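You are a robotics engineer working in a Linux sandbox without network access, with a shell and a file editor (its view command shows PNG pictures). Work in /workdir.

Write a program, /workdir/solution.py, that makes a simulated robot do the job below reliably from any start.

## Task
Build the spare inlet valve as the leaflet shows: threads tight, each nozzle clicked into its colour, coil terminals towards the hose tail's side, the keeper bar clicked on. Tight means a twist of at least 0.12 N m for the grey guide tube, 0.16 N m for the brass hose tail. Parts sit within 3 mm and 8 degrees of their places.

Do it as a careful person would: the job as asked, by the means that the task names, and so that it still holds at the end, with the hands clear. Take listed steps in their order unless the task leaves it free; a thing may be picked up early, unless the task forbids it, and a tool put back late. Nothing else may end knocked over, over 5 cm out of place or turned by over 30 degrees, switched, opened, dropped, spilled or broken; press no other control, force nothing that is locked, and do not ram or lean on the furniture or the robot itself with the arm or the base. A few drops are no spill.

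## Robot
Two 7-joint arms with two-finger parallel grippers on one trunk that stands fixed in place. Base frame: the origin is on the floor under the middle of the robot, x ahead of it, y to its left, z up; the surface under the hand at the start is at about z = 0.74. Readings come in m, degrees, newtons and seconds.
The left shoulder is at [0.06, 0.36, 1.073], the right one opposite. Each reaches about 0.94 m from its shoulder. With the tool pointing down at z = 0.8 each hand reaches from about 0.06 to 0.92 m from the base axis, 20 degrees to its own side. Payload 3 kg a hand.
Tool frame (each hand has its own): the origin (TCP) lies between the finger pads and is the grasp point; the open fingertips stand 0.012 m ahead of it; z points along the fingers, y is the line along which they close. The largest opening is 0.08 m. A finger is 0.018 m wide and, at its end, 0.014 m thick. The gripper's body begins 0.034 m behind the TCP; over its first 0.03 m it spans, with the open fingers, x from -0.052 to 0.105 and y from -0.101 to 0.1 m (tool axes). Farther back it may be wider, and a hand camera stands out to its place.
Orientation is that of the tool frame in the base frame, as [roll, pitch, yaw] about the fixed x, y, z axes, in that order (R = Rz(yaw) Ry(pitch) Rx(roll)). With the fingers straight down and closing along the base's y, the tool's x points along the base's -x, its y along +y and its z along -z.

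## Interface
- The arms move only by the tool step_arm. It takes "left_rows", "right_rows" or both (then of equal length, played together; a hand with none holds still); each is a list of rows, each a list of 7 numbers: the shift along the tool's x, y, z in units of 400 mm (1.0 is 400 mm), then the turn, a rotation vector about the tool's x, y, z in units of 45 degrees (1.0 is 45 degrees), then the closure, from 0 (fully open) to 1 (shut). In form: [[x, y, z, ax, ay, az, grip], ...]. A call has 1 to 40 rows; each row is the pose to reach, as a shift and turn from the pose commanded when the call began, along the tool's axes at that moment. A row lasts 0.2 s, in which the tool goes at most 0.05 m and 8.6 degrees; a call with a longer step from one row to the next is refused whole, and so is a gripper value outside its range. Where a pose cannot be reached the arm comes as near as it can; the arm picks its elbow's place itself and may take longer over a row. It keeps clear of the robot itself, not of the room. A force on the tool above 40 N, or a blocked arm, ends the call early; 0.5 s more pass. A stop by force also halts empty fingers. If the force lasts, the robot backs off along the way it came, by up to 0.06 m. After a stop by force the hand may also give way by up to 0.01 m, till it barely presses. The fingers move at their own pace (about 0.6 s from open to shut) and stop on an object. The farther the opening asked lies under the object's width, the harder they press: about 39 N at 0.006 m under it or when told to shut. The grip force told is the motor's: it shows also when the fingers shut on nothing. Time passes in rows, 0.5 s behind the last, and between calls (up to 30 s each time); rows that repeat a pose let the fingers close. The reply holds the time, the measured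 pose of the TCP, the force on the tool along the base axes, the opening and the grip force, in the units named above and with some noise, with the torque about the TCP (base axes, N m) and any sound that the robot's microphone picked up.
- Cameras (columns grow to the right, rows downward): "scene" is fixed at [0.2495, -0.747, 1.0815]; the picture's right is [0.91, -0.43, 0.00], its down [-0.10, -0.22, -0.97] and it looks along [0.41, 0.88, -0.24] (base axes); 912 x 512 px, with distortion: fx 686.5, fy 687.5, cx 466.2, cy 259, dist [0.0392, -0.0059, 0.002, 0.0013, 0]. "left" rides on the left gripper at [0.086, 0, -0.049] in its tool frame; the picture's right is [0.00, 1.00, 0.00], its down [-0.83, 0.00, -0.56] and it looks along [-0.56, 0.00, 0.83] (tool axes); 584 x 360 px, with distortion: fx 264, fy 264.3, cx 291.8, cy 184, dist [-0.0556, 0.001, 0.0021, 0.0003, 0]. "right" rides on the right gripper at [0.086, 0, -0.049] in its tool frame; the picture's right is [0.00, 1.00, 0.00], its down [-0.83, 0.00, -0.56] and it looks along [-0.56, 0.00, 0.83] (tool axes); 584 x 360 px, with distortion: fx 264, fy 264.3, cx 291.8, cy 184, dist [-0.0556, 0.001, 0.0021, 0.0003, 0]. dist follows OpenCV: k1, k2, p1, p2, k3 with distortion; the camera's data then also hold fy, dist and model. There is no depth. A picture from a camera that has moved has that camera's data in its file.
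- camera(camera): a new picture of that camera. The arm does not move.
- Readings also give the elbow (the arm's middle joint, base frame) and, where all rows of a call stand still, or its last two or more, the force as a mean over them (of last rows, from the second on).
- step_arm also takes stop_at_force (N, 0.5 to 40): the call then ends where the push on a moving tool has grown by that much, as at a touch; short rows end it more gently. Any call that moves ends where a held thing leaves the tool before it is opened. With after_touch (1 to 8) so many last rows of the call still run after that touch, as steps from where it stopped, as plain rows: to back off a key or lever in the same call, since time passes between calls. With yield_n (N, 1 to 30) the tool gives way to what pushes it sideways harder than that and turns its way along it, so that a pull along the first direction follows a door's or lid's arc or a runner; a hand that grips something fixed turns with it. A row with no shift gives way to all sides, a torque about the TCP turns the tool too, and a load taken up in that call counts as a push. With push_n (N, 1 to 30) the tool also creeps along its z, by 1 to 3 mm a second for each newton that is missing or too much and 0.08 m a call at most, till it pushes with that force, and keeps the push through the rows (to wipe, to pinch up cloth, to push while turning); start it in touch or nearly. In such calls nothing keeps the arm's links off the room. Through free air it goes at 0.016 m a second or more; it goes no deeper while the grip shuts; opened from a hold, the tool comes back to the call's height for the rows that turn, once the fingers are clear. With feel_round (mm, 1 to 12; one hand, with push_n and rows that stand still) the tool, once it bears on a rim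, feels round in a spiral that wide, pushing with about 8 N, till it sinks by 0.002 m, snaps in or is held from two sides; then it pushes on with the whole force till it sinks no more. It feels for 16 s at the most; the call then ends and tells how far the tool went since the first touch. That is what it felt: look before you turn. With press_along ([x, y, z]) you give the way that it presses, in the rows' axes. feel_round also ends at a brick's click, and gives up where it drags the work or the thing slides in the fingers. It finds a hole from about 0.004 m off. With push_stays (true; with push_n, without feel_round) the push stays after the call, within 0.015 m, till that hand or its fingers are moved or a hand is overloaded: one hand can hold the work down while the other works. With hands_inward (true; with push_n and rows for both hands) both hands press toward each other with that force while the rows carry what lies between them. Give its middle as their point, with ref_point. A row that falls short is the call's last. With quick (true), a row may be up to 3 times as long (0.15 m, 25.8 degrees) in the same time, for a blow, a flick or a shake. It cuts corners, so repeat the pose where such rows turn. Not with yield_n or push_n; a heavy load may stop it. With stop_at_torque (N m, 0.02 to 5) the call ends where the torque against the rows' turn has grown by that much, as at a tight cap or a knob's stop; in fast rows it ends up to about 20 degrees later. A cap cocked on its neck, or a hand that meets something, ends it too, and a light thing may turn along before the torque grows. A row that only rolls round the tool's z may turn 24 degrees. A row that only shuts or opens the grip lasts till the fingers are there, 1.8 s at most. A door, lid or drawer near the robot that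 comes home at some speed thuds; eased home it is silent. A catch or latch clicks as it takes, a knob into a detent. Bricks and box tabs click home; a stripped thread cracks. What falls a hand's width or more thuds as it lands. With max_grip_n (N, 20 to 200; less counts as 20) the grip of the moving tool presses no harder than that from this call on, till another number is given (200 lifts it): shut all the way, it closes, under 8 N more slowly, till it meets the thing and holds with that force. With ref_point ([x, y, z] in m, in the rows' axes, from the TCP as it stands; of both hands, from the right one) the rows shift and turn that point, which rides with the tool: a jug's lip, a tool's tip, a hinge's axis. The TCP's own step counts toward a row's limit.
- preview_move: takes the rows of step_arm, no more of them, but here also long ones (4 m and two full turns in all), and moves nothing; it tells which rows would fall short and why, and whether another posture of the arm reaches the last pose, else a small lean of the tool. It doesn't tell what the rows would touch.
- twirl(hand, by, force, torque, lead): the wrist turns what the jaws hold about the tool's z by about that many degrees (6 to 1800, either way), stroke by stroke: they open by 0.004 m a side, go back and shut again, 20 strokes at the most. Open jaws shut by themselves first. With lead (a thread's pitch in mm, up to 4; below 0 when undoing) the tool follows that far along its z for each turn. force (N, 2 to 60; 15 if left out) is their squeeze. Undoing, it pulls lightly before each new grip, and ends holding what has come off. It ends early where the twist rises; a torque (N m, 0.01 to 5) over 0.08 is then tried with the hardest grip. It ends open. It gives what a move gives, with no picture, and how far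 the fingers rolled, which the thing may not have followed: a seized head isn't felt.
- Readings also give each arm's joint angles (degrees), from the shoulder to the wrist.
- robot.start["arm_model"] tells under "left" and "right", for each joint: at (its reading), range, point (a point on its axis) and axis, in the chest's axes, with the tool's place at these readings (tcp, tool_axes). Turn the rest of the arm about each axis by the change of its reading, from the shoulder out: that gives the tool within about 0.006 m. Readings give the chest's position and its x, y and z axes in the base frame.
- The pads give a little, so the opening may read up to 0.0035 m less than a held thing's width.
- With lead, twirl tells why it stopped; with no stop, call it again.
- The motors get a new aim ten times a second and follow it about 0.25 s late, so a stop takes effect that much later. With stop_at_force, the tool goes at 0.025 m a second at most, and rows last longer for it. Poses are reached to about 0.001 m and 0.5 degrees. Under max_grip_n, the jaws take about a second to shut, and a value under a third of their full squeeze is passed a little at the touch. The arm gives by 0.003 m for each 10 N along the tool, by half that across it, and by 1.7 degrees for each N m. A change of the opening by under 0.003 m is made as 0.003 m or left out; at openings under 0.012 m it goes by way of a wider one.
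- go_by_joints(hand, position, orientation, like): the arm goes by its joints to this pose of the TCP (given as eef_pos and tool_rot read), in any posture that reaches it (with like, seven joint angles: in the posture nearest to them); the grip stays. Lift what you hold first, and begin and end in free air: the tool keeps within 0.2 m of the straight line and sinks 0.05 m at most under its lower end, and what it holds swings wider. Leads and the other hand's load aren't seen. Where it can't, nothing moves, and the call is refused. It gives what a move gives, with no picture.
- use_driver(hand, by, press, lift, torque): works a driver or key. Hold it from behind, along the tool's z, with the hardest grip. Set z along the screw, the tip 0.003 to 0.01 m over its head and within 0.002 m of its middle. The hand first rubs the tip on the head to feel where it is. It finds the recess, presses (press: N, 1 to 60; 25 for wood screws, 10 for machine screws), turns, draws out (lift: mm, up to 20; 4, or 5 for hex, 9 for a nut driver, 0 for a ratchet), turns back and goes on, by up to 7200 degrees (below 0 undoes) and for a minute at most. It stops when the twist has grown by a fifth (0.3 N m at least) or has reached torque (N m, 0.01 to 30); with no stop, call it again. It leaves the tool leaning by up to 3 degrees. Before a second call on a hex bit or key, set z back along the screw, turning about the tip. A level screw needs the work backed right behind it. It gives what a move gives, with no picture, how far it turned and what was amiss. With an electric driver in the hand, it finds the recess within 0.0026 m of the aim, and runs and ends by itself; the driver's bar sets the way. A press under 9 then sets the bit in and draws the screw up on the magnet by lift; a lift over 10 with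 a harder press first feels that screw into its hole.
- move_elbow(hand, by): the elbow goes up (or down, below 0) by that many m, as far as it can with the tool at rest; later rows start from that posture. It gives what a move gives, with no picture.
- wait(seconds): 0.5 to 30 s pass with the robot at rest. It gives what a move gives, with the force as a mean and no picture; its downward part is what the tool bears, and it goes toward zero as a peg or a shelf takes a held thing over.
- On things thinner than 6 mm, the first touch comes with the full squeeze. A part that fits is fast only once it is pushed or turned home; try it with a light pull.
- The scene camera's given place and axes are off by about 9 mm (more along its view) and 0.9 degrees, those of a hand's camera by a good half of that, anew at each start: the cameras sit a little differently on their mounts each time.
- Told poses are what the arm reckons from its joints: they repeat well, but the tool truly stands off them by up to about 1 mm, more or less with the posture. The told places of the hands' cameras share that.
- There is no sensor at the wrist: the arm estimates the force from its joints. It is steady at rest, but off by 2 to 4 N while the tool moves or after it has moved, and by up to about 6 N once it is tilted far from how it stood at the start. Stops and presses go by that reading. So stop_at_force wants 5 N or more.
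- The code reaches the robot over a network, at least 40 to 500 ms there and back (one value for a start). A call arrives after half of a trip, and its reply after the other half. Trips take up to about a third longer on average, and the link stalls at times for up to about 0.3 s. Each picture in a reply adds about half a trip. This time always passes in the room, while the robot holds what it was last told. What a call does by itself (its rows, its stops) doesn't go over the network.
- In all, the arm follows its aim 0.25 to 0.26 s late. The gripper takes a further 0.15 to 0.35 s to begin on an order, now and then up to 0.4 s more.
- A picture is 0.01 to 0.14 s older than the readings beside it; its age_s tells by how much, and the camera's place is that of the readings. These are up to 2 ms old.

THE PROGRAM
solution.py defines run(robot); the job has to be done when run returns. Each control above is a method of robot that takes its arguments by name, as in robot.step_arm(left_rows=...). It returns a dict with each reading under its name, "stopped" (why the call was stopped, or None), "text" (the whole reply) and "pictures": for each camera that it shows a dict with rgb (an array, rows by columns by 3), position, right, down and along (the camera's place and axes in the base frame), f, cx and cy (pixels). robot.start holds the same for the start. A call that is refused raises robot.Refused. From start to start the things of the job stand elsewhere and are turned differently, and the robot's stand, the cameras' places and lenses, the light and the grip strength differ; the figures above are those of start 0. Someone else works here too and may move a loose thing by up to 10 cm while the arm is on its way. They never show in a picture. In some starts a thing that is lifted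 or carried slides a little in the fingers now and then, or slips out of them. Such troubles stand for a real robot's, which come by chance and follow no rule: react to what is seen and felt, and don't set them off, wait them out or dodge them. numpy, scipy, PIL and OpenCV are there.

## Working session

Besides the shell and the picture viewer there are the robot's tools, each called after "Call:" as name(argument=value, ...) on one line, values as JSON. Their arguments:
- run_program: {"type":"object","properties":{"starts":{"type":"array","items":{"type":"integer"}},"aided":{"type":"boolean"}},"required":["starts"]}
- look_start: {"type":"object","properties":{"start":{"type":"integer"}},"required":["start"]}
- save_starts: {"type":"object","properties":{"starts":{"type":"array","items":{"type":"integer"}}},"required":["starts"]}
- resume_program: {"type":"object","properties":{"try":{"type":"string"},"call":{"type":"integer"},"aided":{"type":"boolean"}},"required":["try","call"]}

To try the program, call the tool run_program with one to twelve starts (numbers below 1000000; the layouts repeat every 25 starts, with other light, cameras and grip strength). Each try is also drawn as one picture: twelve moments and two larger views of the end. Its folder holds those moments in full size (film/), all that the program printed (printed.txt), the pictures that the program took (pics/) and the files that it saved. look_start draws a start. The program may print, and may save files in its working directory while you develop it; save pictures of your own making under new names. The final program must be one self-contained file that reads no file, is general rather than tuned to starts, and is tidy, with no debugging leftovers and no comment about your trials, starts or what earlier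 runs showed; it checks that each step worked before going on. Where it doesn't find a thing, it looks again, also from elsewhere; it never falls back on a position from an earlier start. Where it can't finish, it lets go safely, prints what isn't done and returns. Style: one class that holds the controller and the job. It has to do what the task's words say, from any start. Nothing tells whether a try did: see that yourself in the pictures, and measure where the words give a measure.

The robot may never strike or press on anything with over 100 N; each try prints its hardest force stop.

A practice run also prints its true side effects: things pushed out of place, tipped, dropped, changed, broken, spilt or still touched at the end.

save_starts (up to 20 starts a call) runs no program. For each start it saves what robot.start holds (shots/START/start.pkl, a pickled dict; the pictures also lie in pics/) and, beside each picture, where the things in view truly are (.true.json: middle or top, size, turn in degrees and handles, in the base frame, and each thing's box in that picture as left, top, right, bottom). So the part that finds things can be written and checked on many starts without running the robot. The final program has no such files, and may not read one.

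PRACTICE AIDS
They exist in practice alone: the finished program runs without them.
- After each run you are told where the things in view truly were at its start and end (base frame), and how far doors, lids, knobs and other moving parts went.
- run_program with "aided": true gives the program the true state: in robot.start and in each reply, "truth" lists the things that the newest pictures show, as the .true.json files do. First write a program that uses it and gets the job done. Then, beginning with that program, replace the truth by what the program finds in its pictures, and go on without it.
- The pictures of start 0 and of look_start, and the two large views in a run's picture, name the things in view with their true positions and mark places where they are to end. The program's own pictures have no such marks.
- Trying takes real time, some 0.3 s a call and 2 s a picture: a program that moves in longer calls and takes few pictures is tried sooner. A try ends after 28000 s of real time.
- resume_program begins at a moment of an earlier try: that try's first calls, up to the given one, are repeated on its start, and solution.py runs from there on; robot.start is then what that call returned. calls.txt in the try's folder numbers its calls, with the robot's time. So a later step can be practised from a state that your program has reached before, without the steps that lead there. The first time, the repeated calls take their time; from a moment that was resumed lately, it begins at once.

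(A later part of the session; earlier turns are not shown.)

```bash
cd /workdir; cat dev/p3.py
```

```text
# ---------------------------------------------------------------- the job

def seats_of(kinds, x, ys, entry, rest, home):
    """Places in the valve, with the heights of a part's foot: clear above it, first resting, and home."""
    return [Record(kind=kind, x=x, y=y, entry=entry, rest=rest, home=home, done=False, checked=False, faults=0)
            for kind, y in zip(kinds, ys)]


def station(hand, x, y, z, yaw):
    """A pose with the tool down, given for the left hand and mirrored for the right."""
    return shift(x, SIDE[hand] * y, z) @ turn(Z, SIDE[hand] * yaw) @ DOWN


TIGHT = {TAIL.name: 0.16, TUBE.name: 0.12}
CLICKING = [kind.name for kind in (*NOZZLES, BAR)]
PEEKS = [shift(0, 40, -50), shift(0, -40, -50), shift(0, 40, -95)]
RETREAT = 70
PATIENCE = 3
STRAY = 7
SURVEY = [(520, 220, 990, 0), (720, 260, 970, 0), (660, 400, 970, -90), (660, 130, 950, -90)]
SEARCHES = [[(770, 330, 920, 0), (800, 230, 920, 70), (620, 300, 920, 50), (690, 100, 920, 20), (520, 90, 920, -20)],
            [(790, 450, 900, -60), (560, 450, 900, -50), (500, 330, 900, 30), (580, 220, 900, -130),
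             (770, 170, 900, -70), (610, 60, 890, -45), (680, 200, 890, -100)]]


class ValveBuilder:
    """Controls both arms and their cameras, and builds the valve."""

    def __init__(self, robot):
        self.robot, self.reading = robot, robot.start
        self.bias = {hand: np.zeros(3) for hand in SIDE}
        self.aim = {hand: self.tool(hand) for hand in SIDE}
        self.opening = {hand: self.width(hand) for hand in SIDE}
        self.held, self.clicked = dict.fromkeys(SIDE), False
        self.cameras = {}
        for hand in SIDE:
            told = inv(self.tool(hand)) @ camera_pose(robot.start["pictures"][hand])
            self.cameras[hand] = Record(told=told, mount=told.copy(), white=None)
        self.board = self.body = self.leaflet = None
        self.parts, self.steps, self.misses, self.mishaps = [], [], [], 0

    # ------------------------------------------------------------ arms

    def tool(self, hand):
        """The tool's pose, less the bias by which this arm's readings differ from the other's at the valve."""
        pose = shift(*1000 * np.asarray(self.reading[hand + "_eef_pos"]) - self.bias[hand])
        pose[:3, :3] = Rotation.from_euler("xyz", self.reading[hand + "_tool_rot"], degrees=True).as_matrix()
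        return pose

    def width(self, hand):
        return 1000 * self.reading[hand + "_gripper_width"]

    def push(self, hand):
        return norm(self.reading[hand + "_contact_force"])

    def play(self, paths, **options):
        """Runs each hand through its list of up to 40 poses. Returns why that stopped early, or None."""
        count, rows = max(map(len, paths.values())), {}
        for hand, path in paths.items():
            steps = [offset(np.eye(4), inv(self.aim[hand]) @ pose) for pose in (path + path[-1:] * count)[:count]]
            closure = float(np.clip(1 - self.opening[hand] / 80, 0, 1))
            rows[hand + "_rows"] = [[*step[:3] / 400, *step[3:] / 45, closure] for step in steps]
        self.reading = self.robot.step_arm(**rows, **options)
        self.clicked |= any(sound in str(self.reading.get("heard")) for sound in ("snap", "click"))
        for hand, path in paths.items():
            miss, free = offset(path[-1], self.tool(hand)), self.push(hand) < 6
            if self.reading["stopped"] or "push_n" in options or free and norm(miss) > 2.5:
                self.aim[hand] = self.tool(hand)
            else:
                self.aim[hand] = nudged(path[-1], 0.3 * miss * free)
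        for hand, hold in self.held.items():
            if hold and (self.width(hand) < 2.5 or not hold.rough and abs(self.width(hand) - hold.width) > 3):
                raise RuntimeError(f"the {hold.part.kind.name} slipped in the {hand} hand")
        return self.reading["stopped"]

    def follow(self, hand, poses):
        """Goes through the poses in free air."""
        while poses:
            leg, poses = poses[:40], poses[40:]
            stopped = self.play({hand: leg})
            if not stopped and norm(offset(self.tool(hand), leg[-1])) > 2.5:
                stopped = self.play({hand: glide(hand, self.aim[hand], leg[-1], 10)[:40]})
            if stopped or norm(offset(self.tool(hand), leg[-1])) > 8:
                raise RuntimeError(f"the {hand} hand did not get where it was sent ({stopped or 'out of reach'})")
            poses = poses and glide(hand, self.aim[hand], poses[0], 40) + poses[1:]

    def move(self, hand, goal, pace=20):
        self.follow(hand, glide(hand, self.aim[hand], goal, pace) + [goal])

    def feel(self, hand, goal, force=6, pace=2):
        """Goes straight to the goal, or till it touches something. Returns how far short it stopped."""
        pace = max(pace, norm(goal[:3, 3] - self.aim[hand][:3, 3]) / 39)
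        self.play({hand: glide(hand, self.aim[hand], goal, pace)}, stop_at_force=force)
        return norm(goal[:3, 3] - self.tool(hand)[:3, 3])

    def grip(self, hand, opening):
        self.opening[hand] = opening
        if self.play({hand: [self.aim[hand]]}):
            self.play({hand: [self.aim[hand]]})

    def clutter(self, but=None):
        """Points on all that is known on the table and not in a hand."""
        gone = [id(but)] + [id(hold.part) for hold in self.held.values() if hold]
        return np.vstack([carry(self.board, FIXED_SKIN), carry(self.body, BODY_SKIN), carry(self.leaflet, LEAFLET_SKIN)]
                         + [carry(part.pose, part.kind.skin) for part in self.parts if id(part) not in gone])

    def heights(self, margin):
        return relief(np.vstack([self.clutter(), carry(self.board, BOARD_SKIN)]), margin)

    def travel(self, hand, goal):
        """Goes over the things on the table to a pose. A part is carried low and slowly, so that it can't fall far."""
        hold, start = self.held[hand], self.aim[hand]
        skin = gripper_skin(max(self.opening[hand], self.width(hand)))
        if hold:
            skin = np.vstack([skin, carry(inv(hold.grasp), hold.part.kind.skin[::3])], dtype=np.float32)
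            heights, pace = self.heights(6) + 4, 14
        else:
            heights, pace = np.maximum(self.heights(14), self.board[2, 3] + 70), 40
        way = thinned(course(hand, start, goal, heights, skin, self.board, hug=bool(hold)), pace)
        landing = glide(hand, way[-1], goal, min(pace / 2, 11)) + [goal]
        self.follow(hand, glide(hand, start, way[0], pace) + way + landing)

    def twisted(self, hand):
        """How far the arm's two rolling joints have strayed from the posture with the elbow up."""
        return abs(np.array(self.reading[hand + "_joint angles"])[[2, 4]]).max()

    def park(self, hand):
        """Takes an empty hand out of the way, with its elbow up."""
        goal = station(hand, 480, 470, 960, 0)
        if self.twisted(hand) > 100:
            self.feel(hand, shift(z=max(960 - self.aim[hand][2, 3], 0)) @ self.aim[hand], force=20, pace=10)
        elif norm(offset(self.aim[hand], goal)) > 10:
            self.travel(hand, goal)
        if self.twisted(hand) > 30 and self.aim[hand][2, 3] > 890:
            self.reading = self.robot.go_by_joints(hand=hand, position=list(goal[:3, 3] / 1000),
                                                   orientation=[180, 0, 180], like=[-15, -10, 0, 148, 0, 42, -15])
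            self.aim[hand] = self.tool(hand)

    # ------------------------------------------------------------ seeing

    def look(self, hand):
        picture, camera, tool = self.robot.camera(camera=hand)["pictures"][hand], self.cameras[hand], self.tool(hand)
        tool[:3, :3] = camera_pose(picture)[:3, :3] @ camera.told[:3, :3].T
        rgb, lens = straightened(picture)
        if camera.white is None:
            camera.white = table_colour(rgb)
        return Record(hand=hand, tool=tool, mount=camera.mount, lens=lens, rgb=rgb, opening=self.width(hand),
                      smooth=cv2.GaussianBlur(rgb, (0, 0), 0.5), bits=colour_bits(rgb, camera.white), white=camera.white)

    def things(self, but=None):
        """The shape and pose of everything known on the table."""
        fixed = [(BODY, self.body), (LEAFLET, self.leaflet)] + [([solid], self.board) for solid in FIXTURES]
        return fixed + [(part.kind.shape, part.pose) for part in self.parts if part is not but]

    def obstacles(self, point, but):
        """Points on everything that a gripper near the point could touch."""
        points = self.clutter(but)
        reach = norm(points[:, :2] - point[:2], axis=1)
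        return points[(reach < 70) | ((reach < 200) & (points[:, 2] > point[2] - 25))]

    def sweep(self):
        """Wide pictures of the table from both hands."""
        views, aside = [], 20 * np.sin(self.mishaps * np.array([1, 2, 0, 3]))
        self.opening = dict.fromkeys(SIDE, 80)
        for place in SURVEY:
            goals = {hand: station(hand, *place + aside) for hand in SIDE}
            if self.play({hand: glide(hand, self.aim[hand], goal, 45) + [goal] * 2 for hand, goal in goals.items()}):
                raise RuntimeError("the arms were stopped while looking round")
            views += [self.look(hand) for hand in SIDE]
        return views

    def tour(self, hand, tools):
        """Pictures from one hand at some poses, each moved where needed to be within reach and clear of things."""
        self.park(OTHER[hand])
        self.opening[hand], views = 80, []
        for tool in tools:
            while np.isinf(strain(hand, tool)) and tool[0, 3] > 500:
                tool = shift(-8, 8 * np.sign(SIDE[hand] * SHOULDER[1] - tool[1, 3])) @ tool
            self.travel(hand, shift(z=max(lifts(self.heights(14), [tool], gripper_skin(80))[0], 0)) @ tool)
            views.append(self.look(hand))
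        return views

    def valve_views(self, hand):
        return self.tour(hand, [self.body @ station(hand, x, y, 129, yaw)
                                for x, y, yaw in ((-25, 0, -80), (-45, -20, 0), (-25, -20, 60))])

    def survey(self):
        """Finds the valve, calibrates both cameras on it and finds the parts."""
        for camera in self.cameras.values():
            camera.mount[:] = camera.told
        views = self.sweep()
        board = rough_board(views, 751)
        if board is None:
            raise RuntimeError("the work board was not found")
        self.board = self.body = calibrate_on_mat(views, board)
        self.leaflet = find_leaflet(views, self.board)
        if self.leaflet is None:
            self.leaflet = self.board @ shift(125, 0, -11) @ turn(Y, LEAFLET_LEAN)
        boards = {}
        for hand in ("right", "left"):
            wide = [view for view in views if view.hand == hand][-1]
            views += self.valve_views(hand)
            boards[hand], support = calibrate_on_body([wide] + views[-3:], self.board)
            if DBG: print("body", hand, boards[hand][:3, 3], support)
            if support < 0.28:
                raise RuntimeError(f"the {hand} camera did not find the valve body")
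        if norm(offset(boards["left"], boards["right"])) > 4.5:
            raise RuntimeError("the two cameras disagree on the valve body's place")
        self.board = self.body = nudged(boards["left"], offset(boards["left"], boards["right"]) / 2)
        for hand, board in boards.items():
            bias = board[:3, 3] - self.board[:3, 3]
            self.bias[hand] += bias
            for pose in [self.aim[hand]] + [view.tool for view in views if view.hand == hand]:
                pose[:3, 3] -= bias
        self.steps = [seats_of([STRAINER], INLET_X, [0], 46, 22, 22), seats_of([TAIL], INLET_X, [0], 60, 29, 23.3),
                      seats_of([PLUNGER] * 4, 0, ROW, 46, 28, 28), seats_of([TUBE] * 4, 0, ROW, 66, 28.5, 24.3),
                      seats_of(port_nozzles(views, self.body), PORT_X, ROW, 45, 31, 25.5),
                      seats_of([COIL] * 4, 0, ROW, 91, 39.3, 39.3), seats_of([BAR], 0, [0], 91, 71, 69.5)]
        self.take_stock(views)

    def missing(self):
        """The names of the parts that the valve needs and that have not been found."""
        needed = Counter(seat.kind.name for step in self.steps for seat in step)
        return needed - Counter(part.kind.name for part in self.parts)

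    def take_stock(self, views):
        """Finds the loose parts in the pictures, and looks from more places while one is missing."""
        for places in [[]] + SEARCHES:
            for hand in SIDE if places else []:
                views = views + self.tour(hand, [station(hand, *place) for place in places])
            self.parts = [part for part in self.parts if part.seat]
            found = find_parts(views, self.things(), self.board)
            for part in sorted(found, key=lambda part: part.share + part.support, reverse=True):
                if part.kind.name in self.missing() or part.share + part.support > 1.25:
                    self.parts.append(part)
            if DBG: print("missing", self.missing())
            if not self.missing():
                break
        for seat in itertools.chain(*self.steps):
            home = self.seat_poses(seat)[0]
            for part in self.parts:
                if (part.kind is seat.kind and not part.seat and tilt_of(part.pose) < 15
                        and norm(offset(home, part.pose)[:3] * [1, 1, 0.5]) < 4
                        and not any(other.seat is seat for other in self.parts)):
                    part.seat, part.pose = seat, home if part.kind.name in TIGHT else part.pose

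    def viewpoint(self, hand, part, hover):
        """A pose from which the camera sees the part from another side than it does from the hover pose."""
        middle, mount = middle_of(part.kind, part.pose), self.cameras[hand].mount
        points, things, best = self.obstacles(middle, part), self.things(part), (np.inf, hover @ shift(0, 40, -40))
        for lean, spin, gap in itertools.product((0, 15, 30), SPINS, (100, 62)):
            tool = shift(*middle) @ leaning(hand, middle, lean) @ spin @ DOWN @ shift(z=-gap)
            eyes = [(pose @ mount)[:3, 3] for pose in (tool, hover)]
            cost = strain(hand, tool) + lean / 10 + (max(45 - angle(eyes[0] - middle, eyes[1] - middle), 0) / 10) ** 2
            cost += abs(posture(hand, tool)[2] - posture(hand, hover)[2]) / 60 + abs(gap - 62) / 20
            if part.kind is COIL:
                cost += min(abs(bearing(-carry(inv(part.pose), eye))) / 20 for eye in eyes) ** 2
            if cost < best[0]:
                cost += crowding(shift(z=-15) @ tool, self.opening[hand], points, self.board)
                best = min(best, (cost + 8 * hidden_share(part, things, eyes[0]), tool), key=lambda option: option[0])
        return best[1]

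    def inspect(self, hand, part, hover):
        """Measures a loose part's pose from close by. Returns False for a coil whose label could not be read."""
        views, kind, middle = [], part.kind, middle_of(part.kind, part.pose)
< truncated lines 268-536 >
...levels[-2] - levels[-1] > 2):
            self.play({hand: [self.aim[hand]] * 3}, push_n=8, feel_round=4, press_along=down)
            if norm(offset(start, self.tool(hand))[:2]) > STRAY:
                return False
            levels.append(self.touch(hand, seat))
        if DBG: print("foot", np.array(levels), offset(start, self.tool(hand))[:2])
        return seat.home - seat.rest - 4.5 < levels[-1] < (12 if levels[0] - levels[-1] > 3.5 else 4.5)

    def press(self, hand, seat):
        """Presses down harder and harder, holding the line, till the catch is heard or the part goes no deeper."""
        spot = self.tool(hand)[:3, 3]
        for _ in range(16):
            if self.clicked or self.push(hand) > 29 or self.foot(hand) < seat.home - 6:
                break
            if self.play({hand: [shift(*0.7 * (spot - self.tool(hand)[:3, 3])[:2], -1.5) @ self.aim[hand]]}):
                break
        self.play({hand: glide(hand, self.aim[hand], self.tool(hand), 4)})
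        if DBG: print("click", self.clicked, self.foot(hand) - seat.home)

    def click(self, hand, seat, pose):
        """Presses the held part home. One that was felt into its seat may lean, so it is brought back in line."""
        for share in (0.5, 1):
            aside = offset(self.tool(hand), pose @ self.held[hand].grasp)[:2]
            if norm(aside) > 1.2:
                self.feel(hand, shift(*share * aside) @ self.aim[hand], force=10)
            self.press(hand, seat)
            if self.clicked:
                return True
        return False

    def caught(self, hand):
        """Whether the valve comes along with a light pull on the held part."""
        hold, start, before = self.held[hand], self.tool(hand), self.look(hand)
        self.feel(hand, shift(z=6) @ start, force=18)
        after, pull = self.look(hand), self.tool(hand)[2, 3] - start[2, 3]
        self.feel(hand, start, force=10)
        points = np.vstack([carry(self.body, BODY_SKIN)] + [
            carry(part.pose, part.kind.skin) for part in self.parts if part.seat and part is not hold.part])
        points = points[norm(points[:, :2] - start[:2, 3], axis=1) < 70]
        screens = sights_of([before], [(hold.part.kind.shape, start @ inv(hold.grasp)), *self.things(hold.part)])[0][1]
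        rise = rise_of(points[in_sight(before, points, screens)], before, after)
        if DBG: print("caught", pull, rise)
        return pull < 3 or rise > 0.4 * pull

    def seat_held(self, hand, seat, pose):
        """Brings the held part home from above its seat and lets go. If that fails, it is drawn out again."""
        part, self.clicked = self.held[hand].part, False
        try:
            home = self.enter(hand, seat)
            if home and part.kind.name in CLICKING:
                home = self.click(hand, seat, pose)
            if DBG and home and self.pulls: self.caught(hand)
            home = home or self.caught(hand)
        except RuntimeError:
            self.let_go(hand)
            raise
        if not home:
            part.seat = None
            self.move(hand, shift(z=seat.entry + 8 - self.foot(hand)) @ self.aim[hand], pace=5)
            raise RuntimeError(f"the {part.kind.name} did not go into its seat")
        part.pose, part.seat, seat.done = pose, seat, part.kind.name not in TIGHT
        if part.kind.name in CLICKING and not self.clicked:
            seat.faults += 1
            part.pose, seat.done = shift(z=3) @ pose, seat.faults > PATIENCE
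            self.misses += [part.pose @ turn(Z, degrees) @ self.held[hand].grasp for degrees in (-15, 15, 165, 195)]
        self.leave(hand)

    def reseat(self, part):
        """Grips a part that is in its seat but not home, sets it straight and brings it home."""
        pose = min(self.seat_poses(part.seat), key=lambda pose: norm(offset(pose, part.pose)))
        holds = [hold for hold in self.picks(part) if not hold.drag]
        if not holds:
            raise RuntimeError(f"the {part.kind.name} cannot be reached in its seat")
        hold, hand = holds[0], holds[0].hand
        self.park(OTHER[hand])
        self.opening[hand] = hold.width + hold.slack
        self.travel(hand, part.pose @ hold.grasp @ shift(z=-40))
        self.reach_for(hold, part.pose)
        self.feel(hand, shift(z=part.pose[2, 3] - pose[2, 3]) @ pose @ hold.grasp, force=12)
        self.seat_held(hand, part.seat, pose)

    def strokes(self, hand, part):
        """The first grasp and the angle of the best strokes by which the hand can turn a part clockwise."""
        points, best = self.obstacles(part.pose[:3, 3], part), Record(cost=np.inf, hand=hand)
        for pitch in LEANS[:-2]:
            poses, costs = grasps([part.kind.top], [pitch], SPINS[::-1])
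            width = bite(part.kind, poses[0])[0]
            costs += strain(hand, part.pose @ poses)
            costs += [np.isfinite(cost) and crowding(part.pose @ pose, width + 9, points, self.board)
                      for cost, pose in zip(costs, poses)]
            for start, count in itertools.product(range(24), range(4, 13)):
                cost = costs[np.arange(start, start + count + 1) % 24].mean() + abs(pitch) / 5 + 30 / count
                if cost < best.cost:
                    best = Record(cost=cost, hand=hand, grasp=poses[start], width=width, angle=15 * count)
        return best

    def roll(self, hand, grasp, spins, opening):
        """Sets the fingers to an opening, then turns the hand clockwise about the axis of the part in the grasp."""
        self.opening[hand] = opening
        axis = self.aim[hand] @ (DOWN if slant(grasp) < 1 else inv(grasp))
        if stopped := self.play({hand: [axis @ turn(Z, -spin) @ inv(axis) @ self.aim[hand] for spin in spins]}):
            raise RuntimeError(f"the {hand} hand was stopped while screwing ({stopped})")

    def twist(self, hand, run):
        """Turns the part a little farther, and returns the twist that the wrist is rid of as the fingers open."""
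        self.roll(hand, run.grasp, [0, 5, 8, 10, 11, 12], 0)
        loaded = self.reading[hand + "_torque"][2]
        self.grip(hand, run.width + 9)
        return loaded - self.reading[hand + "_torque"][2]

    def screw(self, part):
        """Runs a part down its thread, stroke by stroke, until it twice takes the twist that counts as tight."""
        run = min((self.strokes(hand, part) for hand in SIDE),
                  key=lambda run: run.cost + norm(self.aim[run.hand][:3, 3] - part.pose[:3, 3]) / 200)
        if np.isinf(run.cost):
            raise RuntimeError(f"there is no room to turn the {part.kind.name}")
        hand, depth, proofs = run.hand, part.seat.rest - part.seat.home, 0
        if DBG: print("strokes", hand, run.angle, slant(run.grasp))
        self.park(OTHER[hand])
        self.opening[hand] = run.width + 9
        self.travel(hand, shift(z=depth) @ part.pose @ run.grasp)
        spins = np.linspace(0, run.angle, int(run.angle / (23 if slant(run.grasp) < 1 else 8)) + 2)
        for turned in range(run.angle, 2600, run.angle):
            self.roll(hand, run.grasp, spins, 0)
            if abs(self.width(hand) - run.width) > 4.5:
                part.seat = None
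                raise RuntimeError(f"the {part.kind.name} is not in its seat")
            self.roll(hand, run.grasp, -spins, run.width + 9)
            left = depth - turned / 215
            start = shift(z=max(left, 0)) @ part.pose @ run.grasp
            self.move(hand, start, pace=10)
            if left < 0:
                twists = [self.twist(hand, run) for _ in range(3)]
                if DBG: print("twist", turned, np.array(twists))
                proofs += sum(twist >= TIGHT[part.kind.name] for twist in twists)
                if proofs >= 2:
                    part.seat.done = True
                    return
                self.move(hand, start, pace=10)
        raise RuntimeError(f"the {part.kind.name} does not get tight")

    def choose(self, seats):
        """The route of the loose part that is easiest to fit next, and its seat."""
        options = [(part, seat) for seat in seats for part in self.parts if not part.seat and part.kind is seat.kind
                   and (seat is seats[0] or part.kind in NOZZLES)]
        if not options:
            raise RuntimeError(f"no {seats[0].kind.name} was found")
        best, goal = Record(cost=np.inf), None
        for part, seat in sorted(options, key=lambda option: tilt_of(option[0].pose) > 45):
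            route = self.route(part, seat)
            if route.cost < best.cost:
                best, goal = route, seat
            if best.cost < 8:
                break
        if goal is None:
            raise RuntimeError(f"the {options[0][0].kind.name} cannot be reached")
        return best, goal

    def transfer(self, route, seat):
        """Looks at a route's part from close by, plans anew, and moves it into the seat or to a better place."""
        pick = route.hold.giver or route.hold
        part, hover = pick.part, pick.part.pose @ pick.grasp @ shift(0, pick.drag, -40)
        self.misses.append(part.pose @ pick.grasp)
        self.park(OTHER[pick.hand])
        if self.twisted(pick.hand) > 42:
            self.park(pick.hand)
        self.opening[pick.hand] = min(pick.width + 24, 80)
        if not self.inspect(pick.hand, part, hover):
            self.inspect(pick.hand, part, hover)
        self.misses.pop()
        route = self.route(part, seat)
        if np.isinf(route.cost):
            raise RuntimeError(f"the {part.kind.name} cannot be reached")
        pick = route.hold.giver or route.hold
        if DBG: print("route", part.kind.name, part.pose[:3, 3], tilt_of(part.pose), route.cost, pick.hand, "rough" * pick.rough, "handover" * bool(route.hold.giver), "seat" * bool(route.seat))
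        self.park(OTHER[pick.hand])
        self.misses.append(part.pose @ pick.grasp)
        hover = part.pose @ pick.grasp @ shift(0, pick.drag, -40)
        if norm(offset(self.aim[pick.hand], hover)) > 15:
            self.opening[pick.hand] = pick.width + pick.slack
            self.travel(pick.hand, hover)
        self.reach_for(pick, part.pose)
        if route.hold.giver:
            self.hand_over(route.hold)
        self.misses.pop()
        hand = route.hold.hand
        if route.seat:
            self.travel(hand, shift(z=seat.entry - seat.home) @ route.pose @ route.hold.grasp)
            self.seat_held(hand, seat, route.pose)
        else:
            self.set_down(hand, route.pose)

    def advance(self, seats):
        """Does the next thing towards filling the seats."""
        if not any(part.seat is seat for part in self.parts for seat in seats):
            self.transfer(*self.choose(seats))
        for part in self.parts:
            if part.seat and not part.seat.done:
                if part.kind.name in TIGHT:
                    self.screw(part)
                else:
                    self.reseat(part)

    def may_roll_off(self, part):
        """Whether a part lies on the board so near its front edge that a jolt could send it off the table."""
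        local = inv(self.board) @ part.pose
        return (tilt_of(local) > 45 and abs(local[1, 2]) > 0.4 and lowest(part.kind.shape, local) > -4
                and middle_of(part.kind, local)[0] < BOARD.low[0] + 18)

    def gets_walled_in(self, part):
        """Whether a hand reaches a part only by leaning over the valve, which is going to grow."""
        middle = middle_of(part.kind, part.pose)
        x, y, _ = carry(inv(self.body), middle)
        return (part.kind is not STRAINER and part.kind is not TAIL and x > 60 and abs(y) < 130
                and all(np.isinf(strain(hand, shift(*middle) @ DOWN)) for hand in SIDE))

    def make_room(self):
        """Moves the parts that lie badly to free spots on the mat."""
        for lies_badly, part in itertools.product((self.may_roll_off, self.gets_walled_in), self.parts):
            if not part.seat and lies_badly(part):
                route = self.route(part, None)
                if np.isfinite(route.cost):
                    self.transfer(route, None)

    def clear_hands(self):
        """Takes both hands out of the way. A part that is still held is put down on the mat first."""
        for hand, hold in self.held.items():
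            if hold and (self.width(hand) < 2.5 or self.held[OTHER[hand]] and not hold.giver):
                self.held[hand] = None
            elif hold:
                hold.rough = True
        for hand in sorted(SIDE, key=lambda hand: bool(self.held[hand])):
            if hold := self.held[hand]:
                poses = self.spare_poses(hold.part, bool(hold.giver) or tilt_of(hold.part.pose) < 45)
                pose = self.setting(hold, poses, self.obstacles(poses[0][:3, 3], hold.part))[1]
                try:
                    self.set_down(hand, poses[0] if pose is None else pose)
                except RuntimeError:
                    self.held[hand] = None
                    self.feel(hand, shift(z=-100) @ self.aim[hand])
                    self.let_go(hand)
            elif self.opening[hand] == 0:
                self.let_go(hand)
            if self.aim[hand][2, 3] < 900:
                self.feel(hand, self.aim[hand] @ shift(z=-35), force=20, pace=5)
            if self.leaflet is not None:
                self.park(hand)

    def assemble(self):
        """Takes the leaflet's steps in their order, and looks at each before the next."""
        self.make_room()
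        for step in self.steps:
            for _ in range(24):
                if seats := [seat for seat in step if not seat.done]:
                    self.advance(seats)
                elif not all(seat.checked for seat in step):
                    self.review(step)
            if seats := [seat for seat in step if not seat.checked]:
                raise RuntimeError(f"a {seats[0].kind.name} could not be brought to its seat")

    def build(self):
        """Does the job. After a mishap it clears the hands, looks at everything again and goes on."""
        while self.mishaps < 16:
            try:
                if self.mishaps:
                    self.clear_hands()
                if not self.steps:
                    self.survey()
                elif self.mishaps:
                    self.take_stock(self.measure_body() + self.sweep())
                self.assemble()
                break
            except Exception as mishap:
                print(f"Mishap: {mishap}.")
                self.mishaps += 1
                if DBG: self.mishap()
        with contextlib.suppress(RuntimeError, self.robot.Refused):
            self.clear_hands()
        left = Counter(seat.kind.name for seat in itertools.chain(*self.steps)
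                       if not seat.checked or seat.faults > PATIENCE)
        print(f"Not done: {dict(left) or 'all of it'}." if left or not self.steps else "The valve is built.")


def run(robot):
    ValveBuilder(robot).build()
```

```bash
cd /workdir; cat dev/wrap.py; cat dev/final.py; cat dev/build.py
```

```text
"dev wrapper: logs calls, records replies, pickles states. cfg.json: {state: path, stop: n transfers, until: step index}"
import sys, os, json, pickle, time, builtins, traceback, io, shutil
sys.path.insert(0,'/workdir/dev')
import numpy as np, cv2
cv2.setNumThreads(1)
np.set_printoptions(precision=2,suppress=True,linewidth=200)
def load_sol(path='/workdir/dev/sol.py'):
    import types
    S=types.ModuleType('sol'); sys.modules['sol']=S
    exec(compile(open(path).read(),path,'exec'),S.__dict__); return S
def consts(S):
    c={k.name:k for k in S.KINDS}; c.update({'s'+k.name:k.shape for k in S.KINDS}); c.update(BODY=S.BODY,LEAFLET=S.LEAFLET); return c
def dump(S,obj,path):
    ids={id(v):k for k,v in consts(S).items()}
    with open(path,'wb') as f:
        p=pickle.Pickler(f); p.persistent_id=lambda o: ids.get(id(o)); p.dump(obj)
def undump(S,path):
    u=pickle.Unpickler(open(path,'rb')); u.persistent_load=consts(S).__getitem__; return u.load()
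SK=('robot','advance','survey','mishap','make_room')
class Halt(BaseException): pass
SKIP=('stops so far','stopped in','left_','right_','chest','t:','left joints','right joints')
class Proxy:
    def __init__(s,robot,n,log):
        s.robot,s.start,s.n,s.log,s.Refused=robot,robot.start,n,log,robot.Refused; s.truth=robot.start.get('truth'); s.t=0
        os.makedirs('rec',exist_ok=True); pickle.dump(dict(robot.start),open('rec/start.pkl','wb'))
    def __getattr__(s,name):
        def call(**kw):
            who='>'.join([f.name for f in traceback.extract_stack() if f.filename.endswith('sol.py') and f.name not in('play','build','advance','run','<listcomp>')][-3:])
            try: r=getattr(s.robot,name)(**kw)
            except Exception as e:
                s.log(f'REFUSED {name} {who} {e}'); raise
            s.n+=1; s.truth=r.get('truth') or s.truth; s.t=r.get('t',s.t)
            pickle.dump((name,kw,dict(r)),open(f'rec/{s.n}.pkl','wb'))
            if name=='camera': s.log(f'#{s.n} {who} cam {kw["camera"]}'); return r
            hs=[h for h in('left','right') if h+'_rows' in kw or kw.get('hand')==h]
            o={k:v for k,v in kw.items() if not k.endswith('_rows') and k not in('hand','press_along')}
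            f=lambda v,m=1,d=1:','.join(f'{x*m:.{d}f}' for x in v)
            t=f'#{s.n} t{r["t"]:.0f} {who}'+''.join(f' {h[0].upper()}[{len(kw.get(h+"_rows",[]))}] {f(r[h+"_eef_pos"],1000)} F{f(r[h+"_contact_force"],1,0)} Tz{r[h+"_torque"][2]:.2f} w{r[h+"_gripper_width"]*1000:.1f}/{r[h+"_finger_force"]:.0f}' for h in hs)
            ex=[l for l in r['text'].split('\n') if l and not l.startswith(SKIP)]
            s.log(t+(f' {o}' if o else '')+(f' STOP {r["stopped"]}' if r['stopped'] else '')+(f' {ex}' if ex else ''))
            return r
        return call
def run(robot):
    cfg=json.load(open('/workdir/dev/cfg.json'))
    open('sol.py','w').write(''.join(open(f'/workdir/dev/p{k}.py').read() for k in (1,2,3)))
    S=load_sol(os.path.abspath('sol.py')); S.DBG=1
    fh=open('log.txt','w')
    def log(*a):
        builtins.print(*[round(float(x),2) if isinstance(x,(float,np.floating)) else x for x in a],file=fh,flush=True)
    S.print=log
    st=undump(S,cfg['state']) if cfg.get('state') and robot.start['t']>0 else None
    px=Proxy(robot,st['n'] if st else 0,log)
    if st:
        b=S.ValveBuilder.__new__(S.ValveBuilder); vars(b).update(st['vars']); b.robot=px; b.mishaps=cfg.get('had',0)
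        if cfg.get('patch'): exec(cfg['patch'],dict(S=S,b=b,np=np))
    else: b=S.ValveBuilder(px)
    b.pulls=any(os.getcwd().endswith(f'start{k}') for k in cfg.get('pulls',[])); b.clicked=False
    adv=b.advance; count=[0]; t0=time.time()
    def advance(*a,**k):
        dump(S,dict(n=px.n,vars={k:v for k,v in vars(b).items() if k not in SK}),f'rec/state{px.n}.pkl')
        if count[0]>=cfg.get('stop',999) or a[0][0].kind.name==cfg.get('until'): raise Halt
        count[0]+=1; log(f'=== advance {a[0][0].kind.name} state{px.n} real {time.time()-t0:.0f} cpu {time.process_time():.0f}')
        return adv(*a,**k)
    b.advance=advance; nm=[0]; mr=b.make_room
    def make_room():
        dump(S,dict(n=px.n,vars={k:v for k,v in vars(b).items() if k not in SK}),f'rec/state{px.n}.pkl'); log(f'=== room state{px.n}'); mr()
    b.make_room=make_room
    def mishap():
        nm[0]+=1; dump(S,dict(n=px.n,vars={k:v for k,v in vars(b).items() if k not in SK}),f'rec/state{px.n}.pkl'); log(f'MISHAP at {px.n}', '' if sys.exc_info()[0] is RuntimeError else traceback.format_exc().replace('\n',' ')[-300:])
        if nm[0]>=cfg.get('mishaps',5): raise Halt
    b.mishap=mishap
    if cfg.get('order') and not st:
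        sv=b.survey
        def survey(): sv(); b.steps=[b.steps[k] for k in cfg['order']]
        b.survey=survey
    try:
        if cfg.get('probe'): exec(open(cfg['probe']).read(),dict(S=S,b=b,np=np,log=log,print=log,px=px))
        else: b.build()
    except Halt: log('halt')
    except Exception: log(traceback.format_exc()); print(traceback.format_exc()[-300:])
    log('end',px.n,px.t,time.time()-t0); import resource; print('mishaps',nm[0],'done',sum(s.done for q in b.steps for s in q),'real',round(time.time()-t0),'MB',resource.getrusage(0).ru_maxrss//1024)
"writes the tidy, self-contained program: python final.py [path]"
import re,sys,ast
s=''.join(open(f'/workdir/dev/p{k}.py').read() for k in (1,2,3))
s=''.join(l for l in s.splitlines(True) if not re.match(r'\s*(if DBG|DBG=)',l))
s=s.replace(', white=camera.white)',')')
assert 'DBG' not in s
tree=ast.parse(s)
for f in ast.walk(tree):
    if isinstance(f,ast.FunctionDef):
        names=[n for n in ast.walk(f) if isinstance(n,ast.Name)]
        dead={n.id for n in names if isinstance(n.ctx,ast.Store)}|{a.arg for a in f.args.args}
        dead-={n.id for n in names if isinstance(n.ctx,ast.Load)}|{'_','self'}
        if dead: print('unused in',f.name,dead)
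words=re.findall(r'\w+',s)
top=[n.name for n in ast.walk(tree) if isinstance(n,(ast.FunctionDef,ast.ClassDef))]+[n.id for t in tree.body if isinstance(t,ast.Assign) for n in ast.walk(t) if isinstance(n,ast.Name) and isinstance(n.ctx,ast.Store)]
print('unused',[n for n in top if words.count(n)<2])
print('long',[(k+1,len(l)) for k,l in enumerate(s.splitlines()) if len(l)>120])
open(sys.argv[1] if len(sys.argv)>1 else '/workdir/tmp/final.py','w').write(s); print(len(s.splitlines()),'lines')
open('/workdir/dev/sol.py','w').write(''.join(open(f'/workdir/dev/p{k}.py').read() for k in (1,2,3)))
```

Call:
run_program(starts=[73,64,82,40,42,44])

```text
start 73: the program ran to its end; ended at 1674 s after 694 calls; force stops 0; side effects: none; picture: runs/031_start73/film.png
truly, at the start (base frame, m): diaphragm plunger middle [0.707, 0.221, 0.764], turned 32.0 degrees; blue solenoid coil middle [0.599, -0.155, 0.766], turned -98.0 degrees; diaphragm plunger middle [0.458, -0.068, 0.747], turned -109.0 degrees; blue solenoid coil middle [0.577, -0.078, 0.766], turned -159.0 degrees; diaphragm plunger middle [0.756, 0.17, 0.764], turned 75.0 degrees; blue solenoid coil middle [0.475, -0.195, 0.758], turned 98.0 degrees; diaphragm plunger middle [0.673, 0.279, 0.764], turned -50.0 degrees; blue solenoid coil middle [0.795, -0.006, 0.758], turned 93.0 degrees; orange inlet strainer middle [0.468, 0.119, 0.749], turned -85.0 degrees; grey guide tube middle [0.538, 0.295, 0.779], turned -90.0 degrees; red flow nozzle middle [0.677, -0.266, 0.747], turned 39.0 degrees; grey guide tube middle [0.598, 0.295, 0.779], turned -90.0 degrees; yellow flow nozzle middle [0.494, -0.273, 0.747], turned 118.0 degrees; grey guide tube middle [0.642, 0.352, 0.764], turned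 11.0 degrees; green flow nozzle middle [0.571, -0.276, 0.747], turned -172.0 degrees; grey guide tube middle [0.785, 0.408, 0.753], turned -161.0 degrees
truly, at the end (base frame, m): blue solenoid coil middle [0.665, 0.086, 0.805], turned -90.0 degrees; blue solenoid coil middle [0.664, 0.034, 0.805], turned -89.0 degrees; blue solenoid coil middle [0.665, 0.138, 0.805], turned -91.0 degrees; blue solenoid coil middle [0.665, -0.018, 0.805], turned -90.0 degrees; grey guide tube middle [0.658, 0.086, 0.803], turned -120.0 degrees; red flow nozzle middle [0.618, 0.138, 0.787], turned -120.0 degrees; grey guide tube middle [0.658, 0.138, 0.803], turned -90.0 degrees; yellow flow nozzle middle [0.618, 0.086, 0.787], turned -14.0 degrees; grey guide tube middle [0.658, 0.034, 0.803], turned 23.0 degrees; green flow nozzle middle [0.618, 0.034, 0.787], turned 0.0 degrees; grey guide tube middle [0.658, -0.018, 0.803], turned 58.0 degrees; blue flow nozzle middle [0.617, -0.018, 0.787], turned 58.0 degrees; brass hose tail middle [0.71, 0.06, 0.794], turned 72.0 degrees; black keeper bar middle [0.658, 0.06, 0.825], turned -90.0 degrees
mishaps 1 done 19 real 2765 MB 217

start 64: the program ran to its end; ended at 1475 s after 598 calls; force stops 0; side effects: none; picture: runs/031_start64/film.png
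truly, at the start (base frame, m): diaphragm plunger middle [0.466, -0.118, 0.747], turned 96.0 degrees; blue solenoid coil middle [0.594, -0.236, 0.766], turned -114.0 degrees; diaphragm plunger middle [0.538, 0.12, 0.764], turned 179.0 degrees; blue solenoid coil middle [0.676, -0.201, 0.766], turned -51.0 degrees; diaphragm plunger middle [0.497, -0.009, 0.764], turned 26.0 degrees; blue solenoid coil middle [0.765, -0.273, 0.766], turned -94.0 degrees; diaphragm plunger middle [0.76, 0.04, 0.764], turned -163.0 degrees; blue solenoid coil middle [0.758, -0.202, 0.766], turned -61.0 degrees; orange inlet strainer middle [0.566, 0.081, 0.765], turned 127.0 degrees; grey guide tube middle [0.535, 0.173, 0.764], turned 26.0 degrees; red flow nozzle middle [0.617, -0.344, 0.758], turned 158.0 degrees; grey guide tube middle [0.595, 0.209, 0.764], turned -144.0 degrees; yellow flow nozzle middle [0.643, -0.387, 0.747], turned -113.0 degrees; grey guide tube middle [0.658, 0.195, 0.779], turned -90.0 degrees; green flow nozzle middle [0.681, -0.398, 0.747], turned -95.0 degrees; grey guide tube middle [0.634, 0.309, 0.753], turned -151.0 degrees
truly, at the end (base frame, m): blue solenoid coil middle [0.665, -0.066, 0.805], turned -91.0 degrees; blue solenoid coil middle [0.665, -0.118, 0.805], turned -90.0 degrees; blue solenoid coil middle [0.665, -0.014, 0.805], turned -90.0 degrees; blue solenoid coil middle [0.664, 0.037, 0.805], turned -94.0 degrees; grey guide tube middle [0.658, -0.066, 0.803], turned -15.0 degrees; red flow nozzle middle [0.618, 0.038, 0.787], turned -28.0 degrees; grey guide tube middle [0.658, -0.014, 0.803], turned 48.0 degrees; yellow flow nozzle middle [0.618, -0.014, 0.787], turned 2.0 degrees; grey guide tube middle [0.658, 0.038, 0.803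], turned -90.0 degrees; green flow nozzle middle [0.618, -0.066, 0.787], turned 0.0 degrees; grey guide tube middle [0.658, -0.118, 0.803], turned 90.0 degrees; blue flow nozzle middle [0.618, -0.118, 0.786], turned 0.0 degrees; brass hose tail middle [0.71, -0.04, 0.794], turned 179.0 degrees; black keeper bar middle [0.658, -0.04, 0.825], turned -90.0 degrees
mishaps 0 done 19 real 2637 MB 220

start 82: the program ran to its end; ended at 1597 s after 666 calls; force stops 0; side effects: none; picture: runs/031_start82/film.png
truly, at the start (base frame, m): diaphragm plunger middle [0.648, 0.242, 0.764], turned -52.0 degrees; blue solenoid coil middle [0.557, -0.08, 0.766], turned -172.0 degrees; diaphragm plunger middle [0.754, 0.279, 0.764], turned 71.0 degrees; blue solenoid coil middle [0.65, -0.105, 0.766], turned -90.0 degrees; diaphragm plunger middle [0.708, 0.22, 0.764], turned -90.0 degrees; blue solenoid coil middle [0.525, 0.065, 0.758], turned 85.0 degrees; diaphragm plunger middle [0.841, 0.029, 0.747], turned -132.0 degrees; blue solenoid coil middle [0.787, -0.178, 0.766], turned -165.0 degrees; orange inlet strainer middle [0.807, 0.259, 0.765], turned 97.0 degrees; grey guide tube middle [0.547, 0.275, 0.758], turned 40.0 degrees; red flow nozzle middle [0.641, -0.264, 0.747], turned -47.0 degrees; grey guide tube middle [0.648, 0.295, 0.779], turned -90.0 degrees; yellow flow nozzle middle [0.568, -0.227, 0.758], turned -126.0 degrees; grey guide tube middle [0.692, 0.382, 0.757], turned 61.0 degrees; green flow nozzle middle [0.591, -0.274, 0.747], turned -139.0 degrees; grey guide tube middle [0.796, 0.437, 0.753], turned 98.0 degrees
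truly, at the end (base frame, m): blue solenoid coil middle [0.715, -0.018, 0.805], turned -91.0 degrees; blue solenoid coil middle [0.715, 0.034, 0.805], turned -92.0 degrees; blue solenoid coil middle [0.715, 0.138, 0.805], turned -90.0 degrees; blue solenoid coil middle [0.715, 0.086, 0.805], turned -90.0 degrees; grey guide tube middle [0.708, -0.018, 0.803], turned 18.0 degrees; red flow nozzle middle [0.668, 0.138, 0.787], turned 30.0 degrees; grey guide tube middle [0.708, 0.138, 0.803], turned -150.0 degrees; yellow flow nozzle middle [0.668, 0.086, 0.786], turned -15.0 degrees; grey guide tube middle [0.708, 0.034, 0.803], turned 45.0 degrees; grey guide tube middle [0.708, 0.086, 0.803], turned 16.0 degrees; brass hose tail middle [0.76, 0.06, 0.794], turned -6.0 degrees; black keeper bar middle [0.708, 0.06, 0.825], turned -90.0 degrees
mishaps 1 done 19 real 2835 MB 220

start 40: the program ran to its end; ended at 1813 s after 685 calls; force stops 0; side effects: none; picture: runs/031_start40/film.png
truly, at the start (base frame, m): diaphragm plunger middle [0.614, 0.089, 0.764], turned -152.0 degrees; blue solenoid coil middle [0.729, -0.237, 0.766], turned 13.0 degrees; diaphragm plunger middle [0.563, 0.034, 0.764], turned -110.0 degrees; blue solenoid coil middle [0.463, -0.323, 0.754], turned 93.0 degrees; diaphragm plunger middle [0.647, -0.259, 0.764], turned -100.0 degrees; blue solenoid coil middle [0.708, -0.31, 0.766], turned -77.0 degrees; diaphragm plunger middle [0.788, 0.028, 0.747], turned -131.0 degrees; blue solenoid coil middle [0.49, -0.07, 0.766], turned 44.0 degrees; orange inlet strainer middle [0.75, -0.032, 0.765], turned 51.0 degrees; grey guide tube middle [0.721, 0.12, 0.764], turned 84.0 degrees; red flow nozzle middle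 [0.629, -0.422, 0.747], turned 82.0 degrees; grey guide tube middle [0.598, 0.145, 0.779], turned -90.0 degrees; yellow flow nozzle middle [0.759, -0.371, 0.758], turned 132.0 degrees; grey guide tube middle [0.612, 0.205, 0.764], turned 135.0 degrees; green flow nozzle middle [0.725, -0.411, 0.747], turned -12.0 degrees; grey guide tube middle [0.741, 0.16, 0.764], turned -76.0 degrees
truly, at the end (base frame, m): blue solenoid coil middle [0.665, -0.167, 0.805], turned -89.0 degrees; blue solenoid coil middle [0.665, -0.115, 0.805], turned -89.0 degrees; blue solenoid coil middle [0.665, -0.011, 0.805], turned -90.0 degrees; blue solenoid coil middle [0.665, -0.063, 0.805], turned -90.0 degrees; grey guide tube middle [0.658, -0.168, 0.803], turned -6.0 degrees; red flow nozzle middle [0.618, -0.012, 0.786], turned -31.0 degrees; grey guide tube middle [0.658, -0.012, 0.803], turned -45.0 degrees; yellow flow nozzle middle [0.618, -0.064, 0.787], turned -15.0 degrees; grey guide tube middle [0.658, -0.064, 0.803], turned -15.0 degrees; green flow nozzle middle [0.618, -0.116, 0.786], turned 14.0 degrees; grey guide tube middle [0.658, -0.116, 0.803], turned 3.0 degrees; blue flow nozzle middle [0.618, -0.168, 0.787], turned -15.0 degrees; brass hose tail middle [0.71, -0.09, 0.794], turned 124.0 degrees; black keeper bar middle [0.658, -0.09, 0.825], turned -90.0 degrees
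mishaps 1 done 19 real 2984 MB 220

start 42: the program ran to its end; ended at 2003 s after 797 calls; force stops 1, the hardest at 40 N; side effects: none; picture: runs/031_start42/film.png
truly, at the start (base frame, m): diaphragm plunger middle [0.735, 0.244, 0.764], turned 43.0 degrees; blue solenoid coil middle [0.532, -0.115, 0.763], turned -58.0 degrees; diaphragm plunger middle [0.678, -0.077, 0.764], turned 167.0 degrees; blue solenoid coil middle [0.534, 0.079, 0.763], turned -51.0 degrees; diaphragm plunger middle [0.811, 0.186, 0.764], turned -179.0 degrees; blue solenoid coil middle [0.701, -0.13, 0.766], turned 94.0 degrees; diaphragm plunger middle [0.665, 0.399, 0.747], turned -180.0 degrees; blue solenoid coil middle [0.612, -0.087, 0.766], turned 143.0 degrees; orange inlet strainer middle [0.512, 0.233, 0.749], turned 84.0 degrees; grey guide tube middle [0.588, 0.295, 0.779], turned -90.0 degrees; red flow nozzle middle [0.76, -0.232, 0.758], turned -119.0 degrees; grey guide tube middle [0.648, 0.295, 0.779], turned -90.0 degrees; yellow flow nozzle middle [0.604, -0.275, 0.747], turned -167.0 degrees; grey guide tube middle [0.708, 0.295, 0.779], turned -90.0 degrees; green flow nozzle middle [0.79, -0.274, 0.747], turned 16.0 degrees; grey guide tube middle [0.829, 0.336, 0.758], turned 48.0 degrees
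truly, at the end (base frame, m): blue solenoid coil middle [0.714, 0.034, 0.805], turned -91.0 degrees; blue solenoid coil middle [0.714, -0.018, 0.805], turned -91.0 degrees; grey guide tube middle [0.708, -0.018, 0.803], turned -165.0 degrees; black keeper bar middle [0.708, 0.06, 0.825], turned -90.0 degrees
mishaps 2 done 19 real 3285 MB 343

start 44: the program ran to its end; ended at 1516 s after 625 calls; force stops 0; side effects: none; picture: runs/031_start44/film.png
truly, at the start (base frame, m): diaphragm plunger middle [0.455, 0.109, 0.764], turned -75.0 degrees; blue solenoid coil middle [0.43, -0.115, 0.761], turned -11.0 degrees; diaphragm plunger middle [0.705, -0.085, 0.764], turned -165.0 degrees; blue solenoid coil middle [0.55, -0.205, 0.766], turned -90.0 degrees; diaphragm plunger middle [0.574, 0.28, 0.754], turned -76.0 degrees; blue solenoid coil middle [0.687, -0.288, 0.766], turned -84.0 degrees; diaphragm plunger middle [0.749, 0.023, 0.747], turned -67.0 degrees; blue solenoid coil middle [0.687, -0.224, 0.766], turned -8.0 degrees; orange inlet strainer middle [0.413, 0.183, 0.749], turned -90.0 degrees; grey guide tube middle [0.526, 0.17, 0.764], turned -64.0 degrees; red flow nozzle middle [0.639, -0.338, 0.758], turned 113.0 degrees; grey guide tube middle [0.662, 0.337, 0.753], turned 12.0 degrees; yellow flow nozzle middle [0.504, -0.394, 0.747], turned -54.0 degrees; grey guide tube middle [0.608, 0.195, 0.779], turned -90.0 degrees; green flow nozzle middle [0.453, -0.373, 0.747], turned -172.0 degrees; grey guide tube middle [0.731, 0.255, 0.753], turned -4.0 degrees
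truly, at the end (base frame, m): blue solenoid coil middle [0.615, -0.117, 0.805], turned -90.0 degrees; blue solenoid coil middle [0.615, -0.065, 0.805], turned -91.0 degrees; blue solenoid coil middle [0.615, -0.014, 0.805], turned -90.0 degrees; blue solenoid coil middle [0.615, 0.039, 0.805], turned -90.0 degrees; grey guide tube middle [0.608, -0.066, 0.803], turned 60.0 degrees; red flow nozzle middle [0.568, 0.038, 0.787], turned -31.0 degrees; grey guide tube middle [0.608, -0.014, 0.803], turned -42.0 degrees; yellow flow nozzle middle [0.568, -0.014, 0.787], turned 0.0 degrees; grey guide tube middle [0.608, 0.038, 0.803], turned -90.0 degrees; green flow nozzle middle [0.568, -0.066, 0.787], turned 0.0 degrees; grey guide tube middle [0.608, -0.118, 0.803], turned 148.0 degrees; blue flow nozzle middle [0.568, -0.118, 0.787], turned 17.0 degrees; brass hose tail middle [0.66, -0.04, 0.794], turned -149.0 degrees; black keeper bar middle [0.608, -0.04, 0.825], turned -90.0 degrees
mishaps 0 done 19 real 2562 MB 220
```

```bash
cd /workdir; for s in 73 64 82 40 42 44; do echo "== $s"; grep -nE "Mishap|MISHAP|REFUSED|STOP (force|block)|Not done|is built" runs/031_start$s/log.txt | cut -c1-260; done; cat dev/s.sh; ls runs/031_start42
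```

```text
== 73
660:Mishap: the red nozzle slipped in the right hand.
661:MISHAP at 527 
887:The valve is built.
== 64
761:The valve is built.
== 82
353:Mishap: the guide tube slipped in the left hand.
354:MISHAP at 265 
862:The valve is built.
== 40
706:Mishap: the coil is not where it was.
707:MISHAP at 563 
874:The valve is built.
== 42
209:Mishap: no hose tail was found.
210:MISHAP at 106 
370:Mishap: the hose tail is not where it was.
371:MISHAP at 184 
1188:The valve is built.
== 44
789:The valve is built.
#!/bin/bash
# s.sh RUN [from] [to] [width]: compact log lines
f=/workdir/runs/$1/log.txt
if [ -n "$2" ]; then sed -n "/^#$2 /,/^#$3 /p" $f; else cat $f; fi | sed -E "s/STOP stopped in row ([0-9]+) \((left|right) hand\): the force on the tool changed[^[]*/r\1 /; s/'stop_at_force': //; s/\['force .*(heard[^']*).*/\1/; s/\['force .*//; s/([a-z_]+>)+([a-z_]+)/\2/; s/ Tz[-0-9.]+//; s/\{'position.*//; s/np.float32//g" | cut -c1-${4:-110}
calls.txt
film
film.png
log.txt
pics
printed.txt
rec
sol.py
solution.py
```

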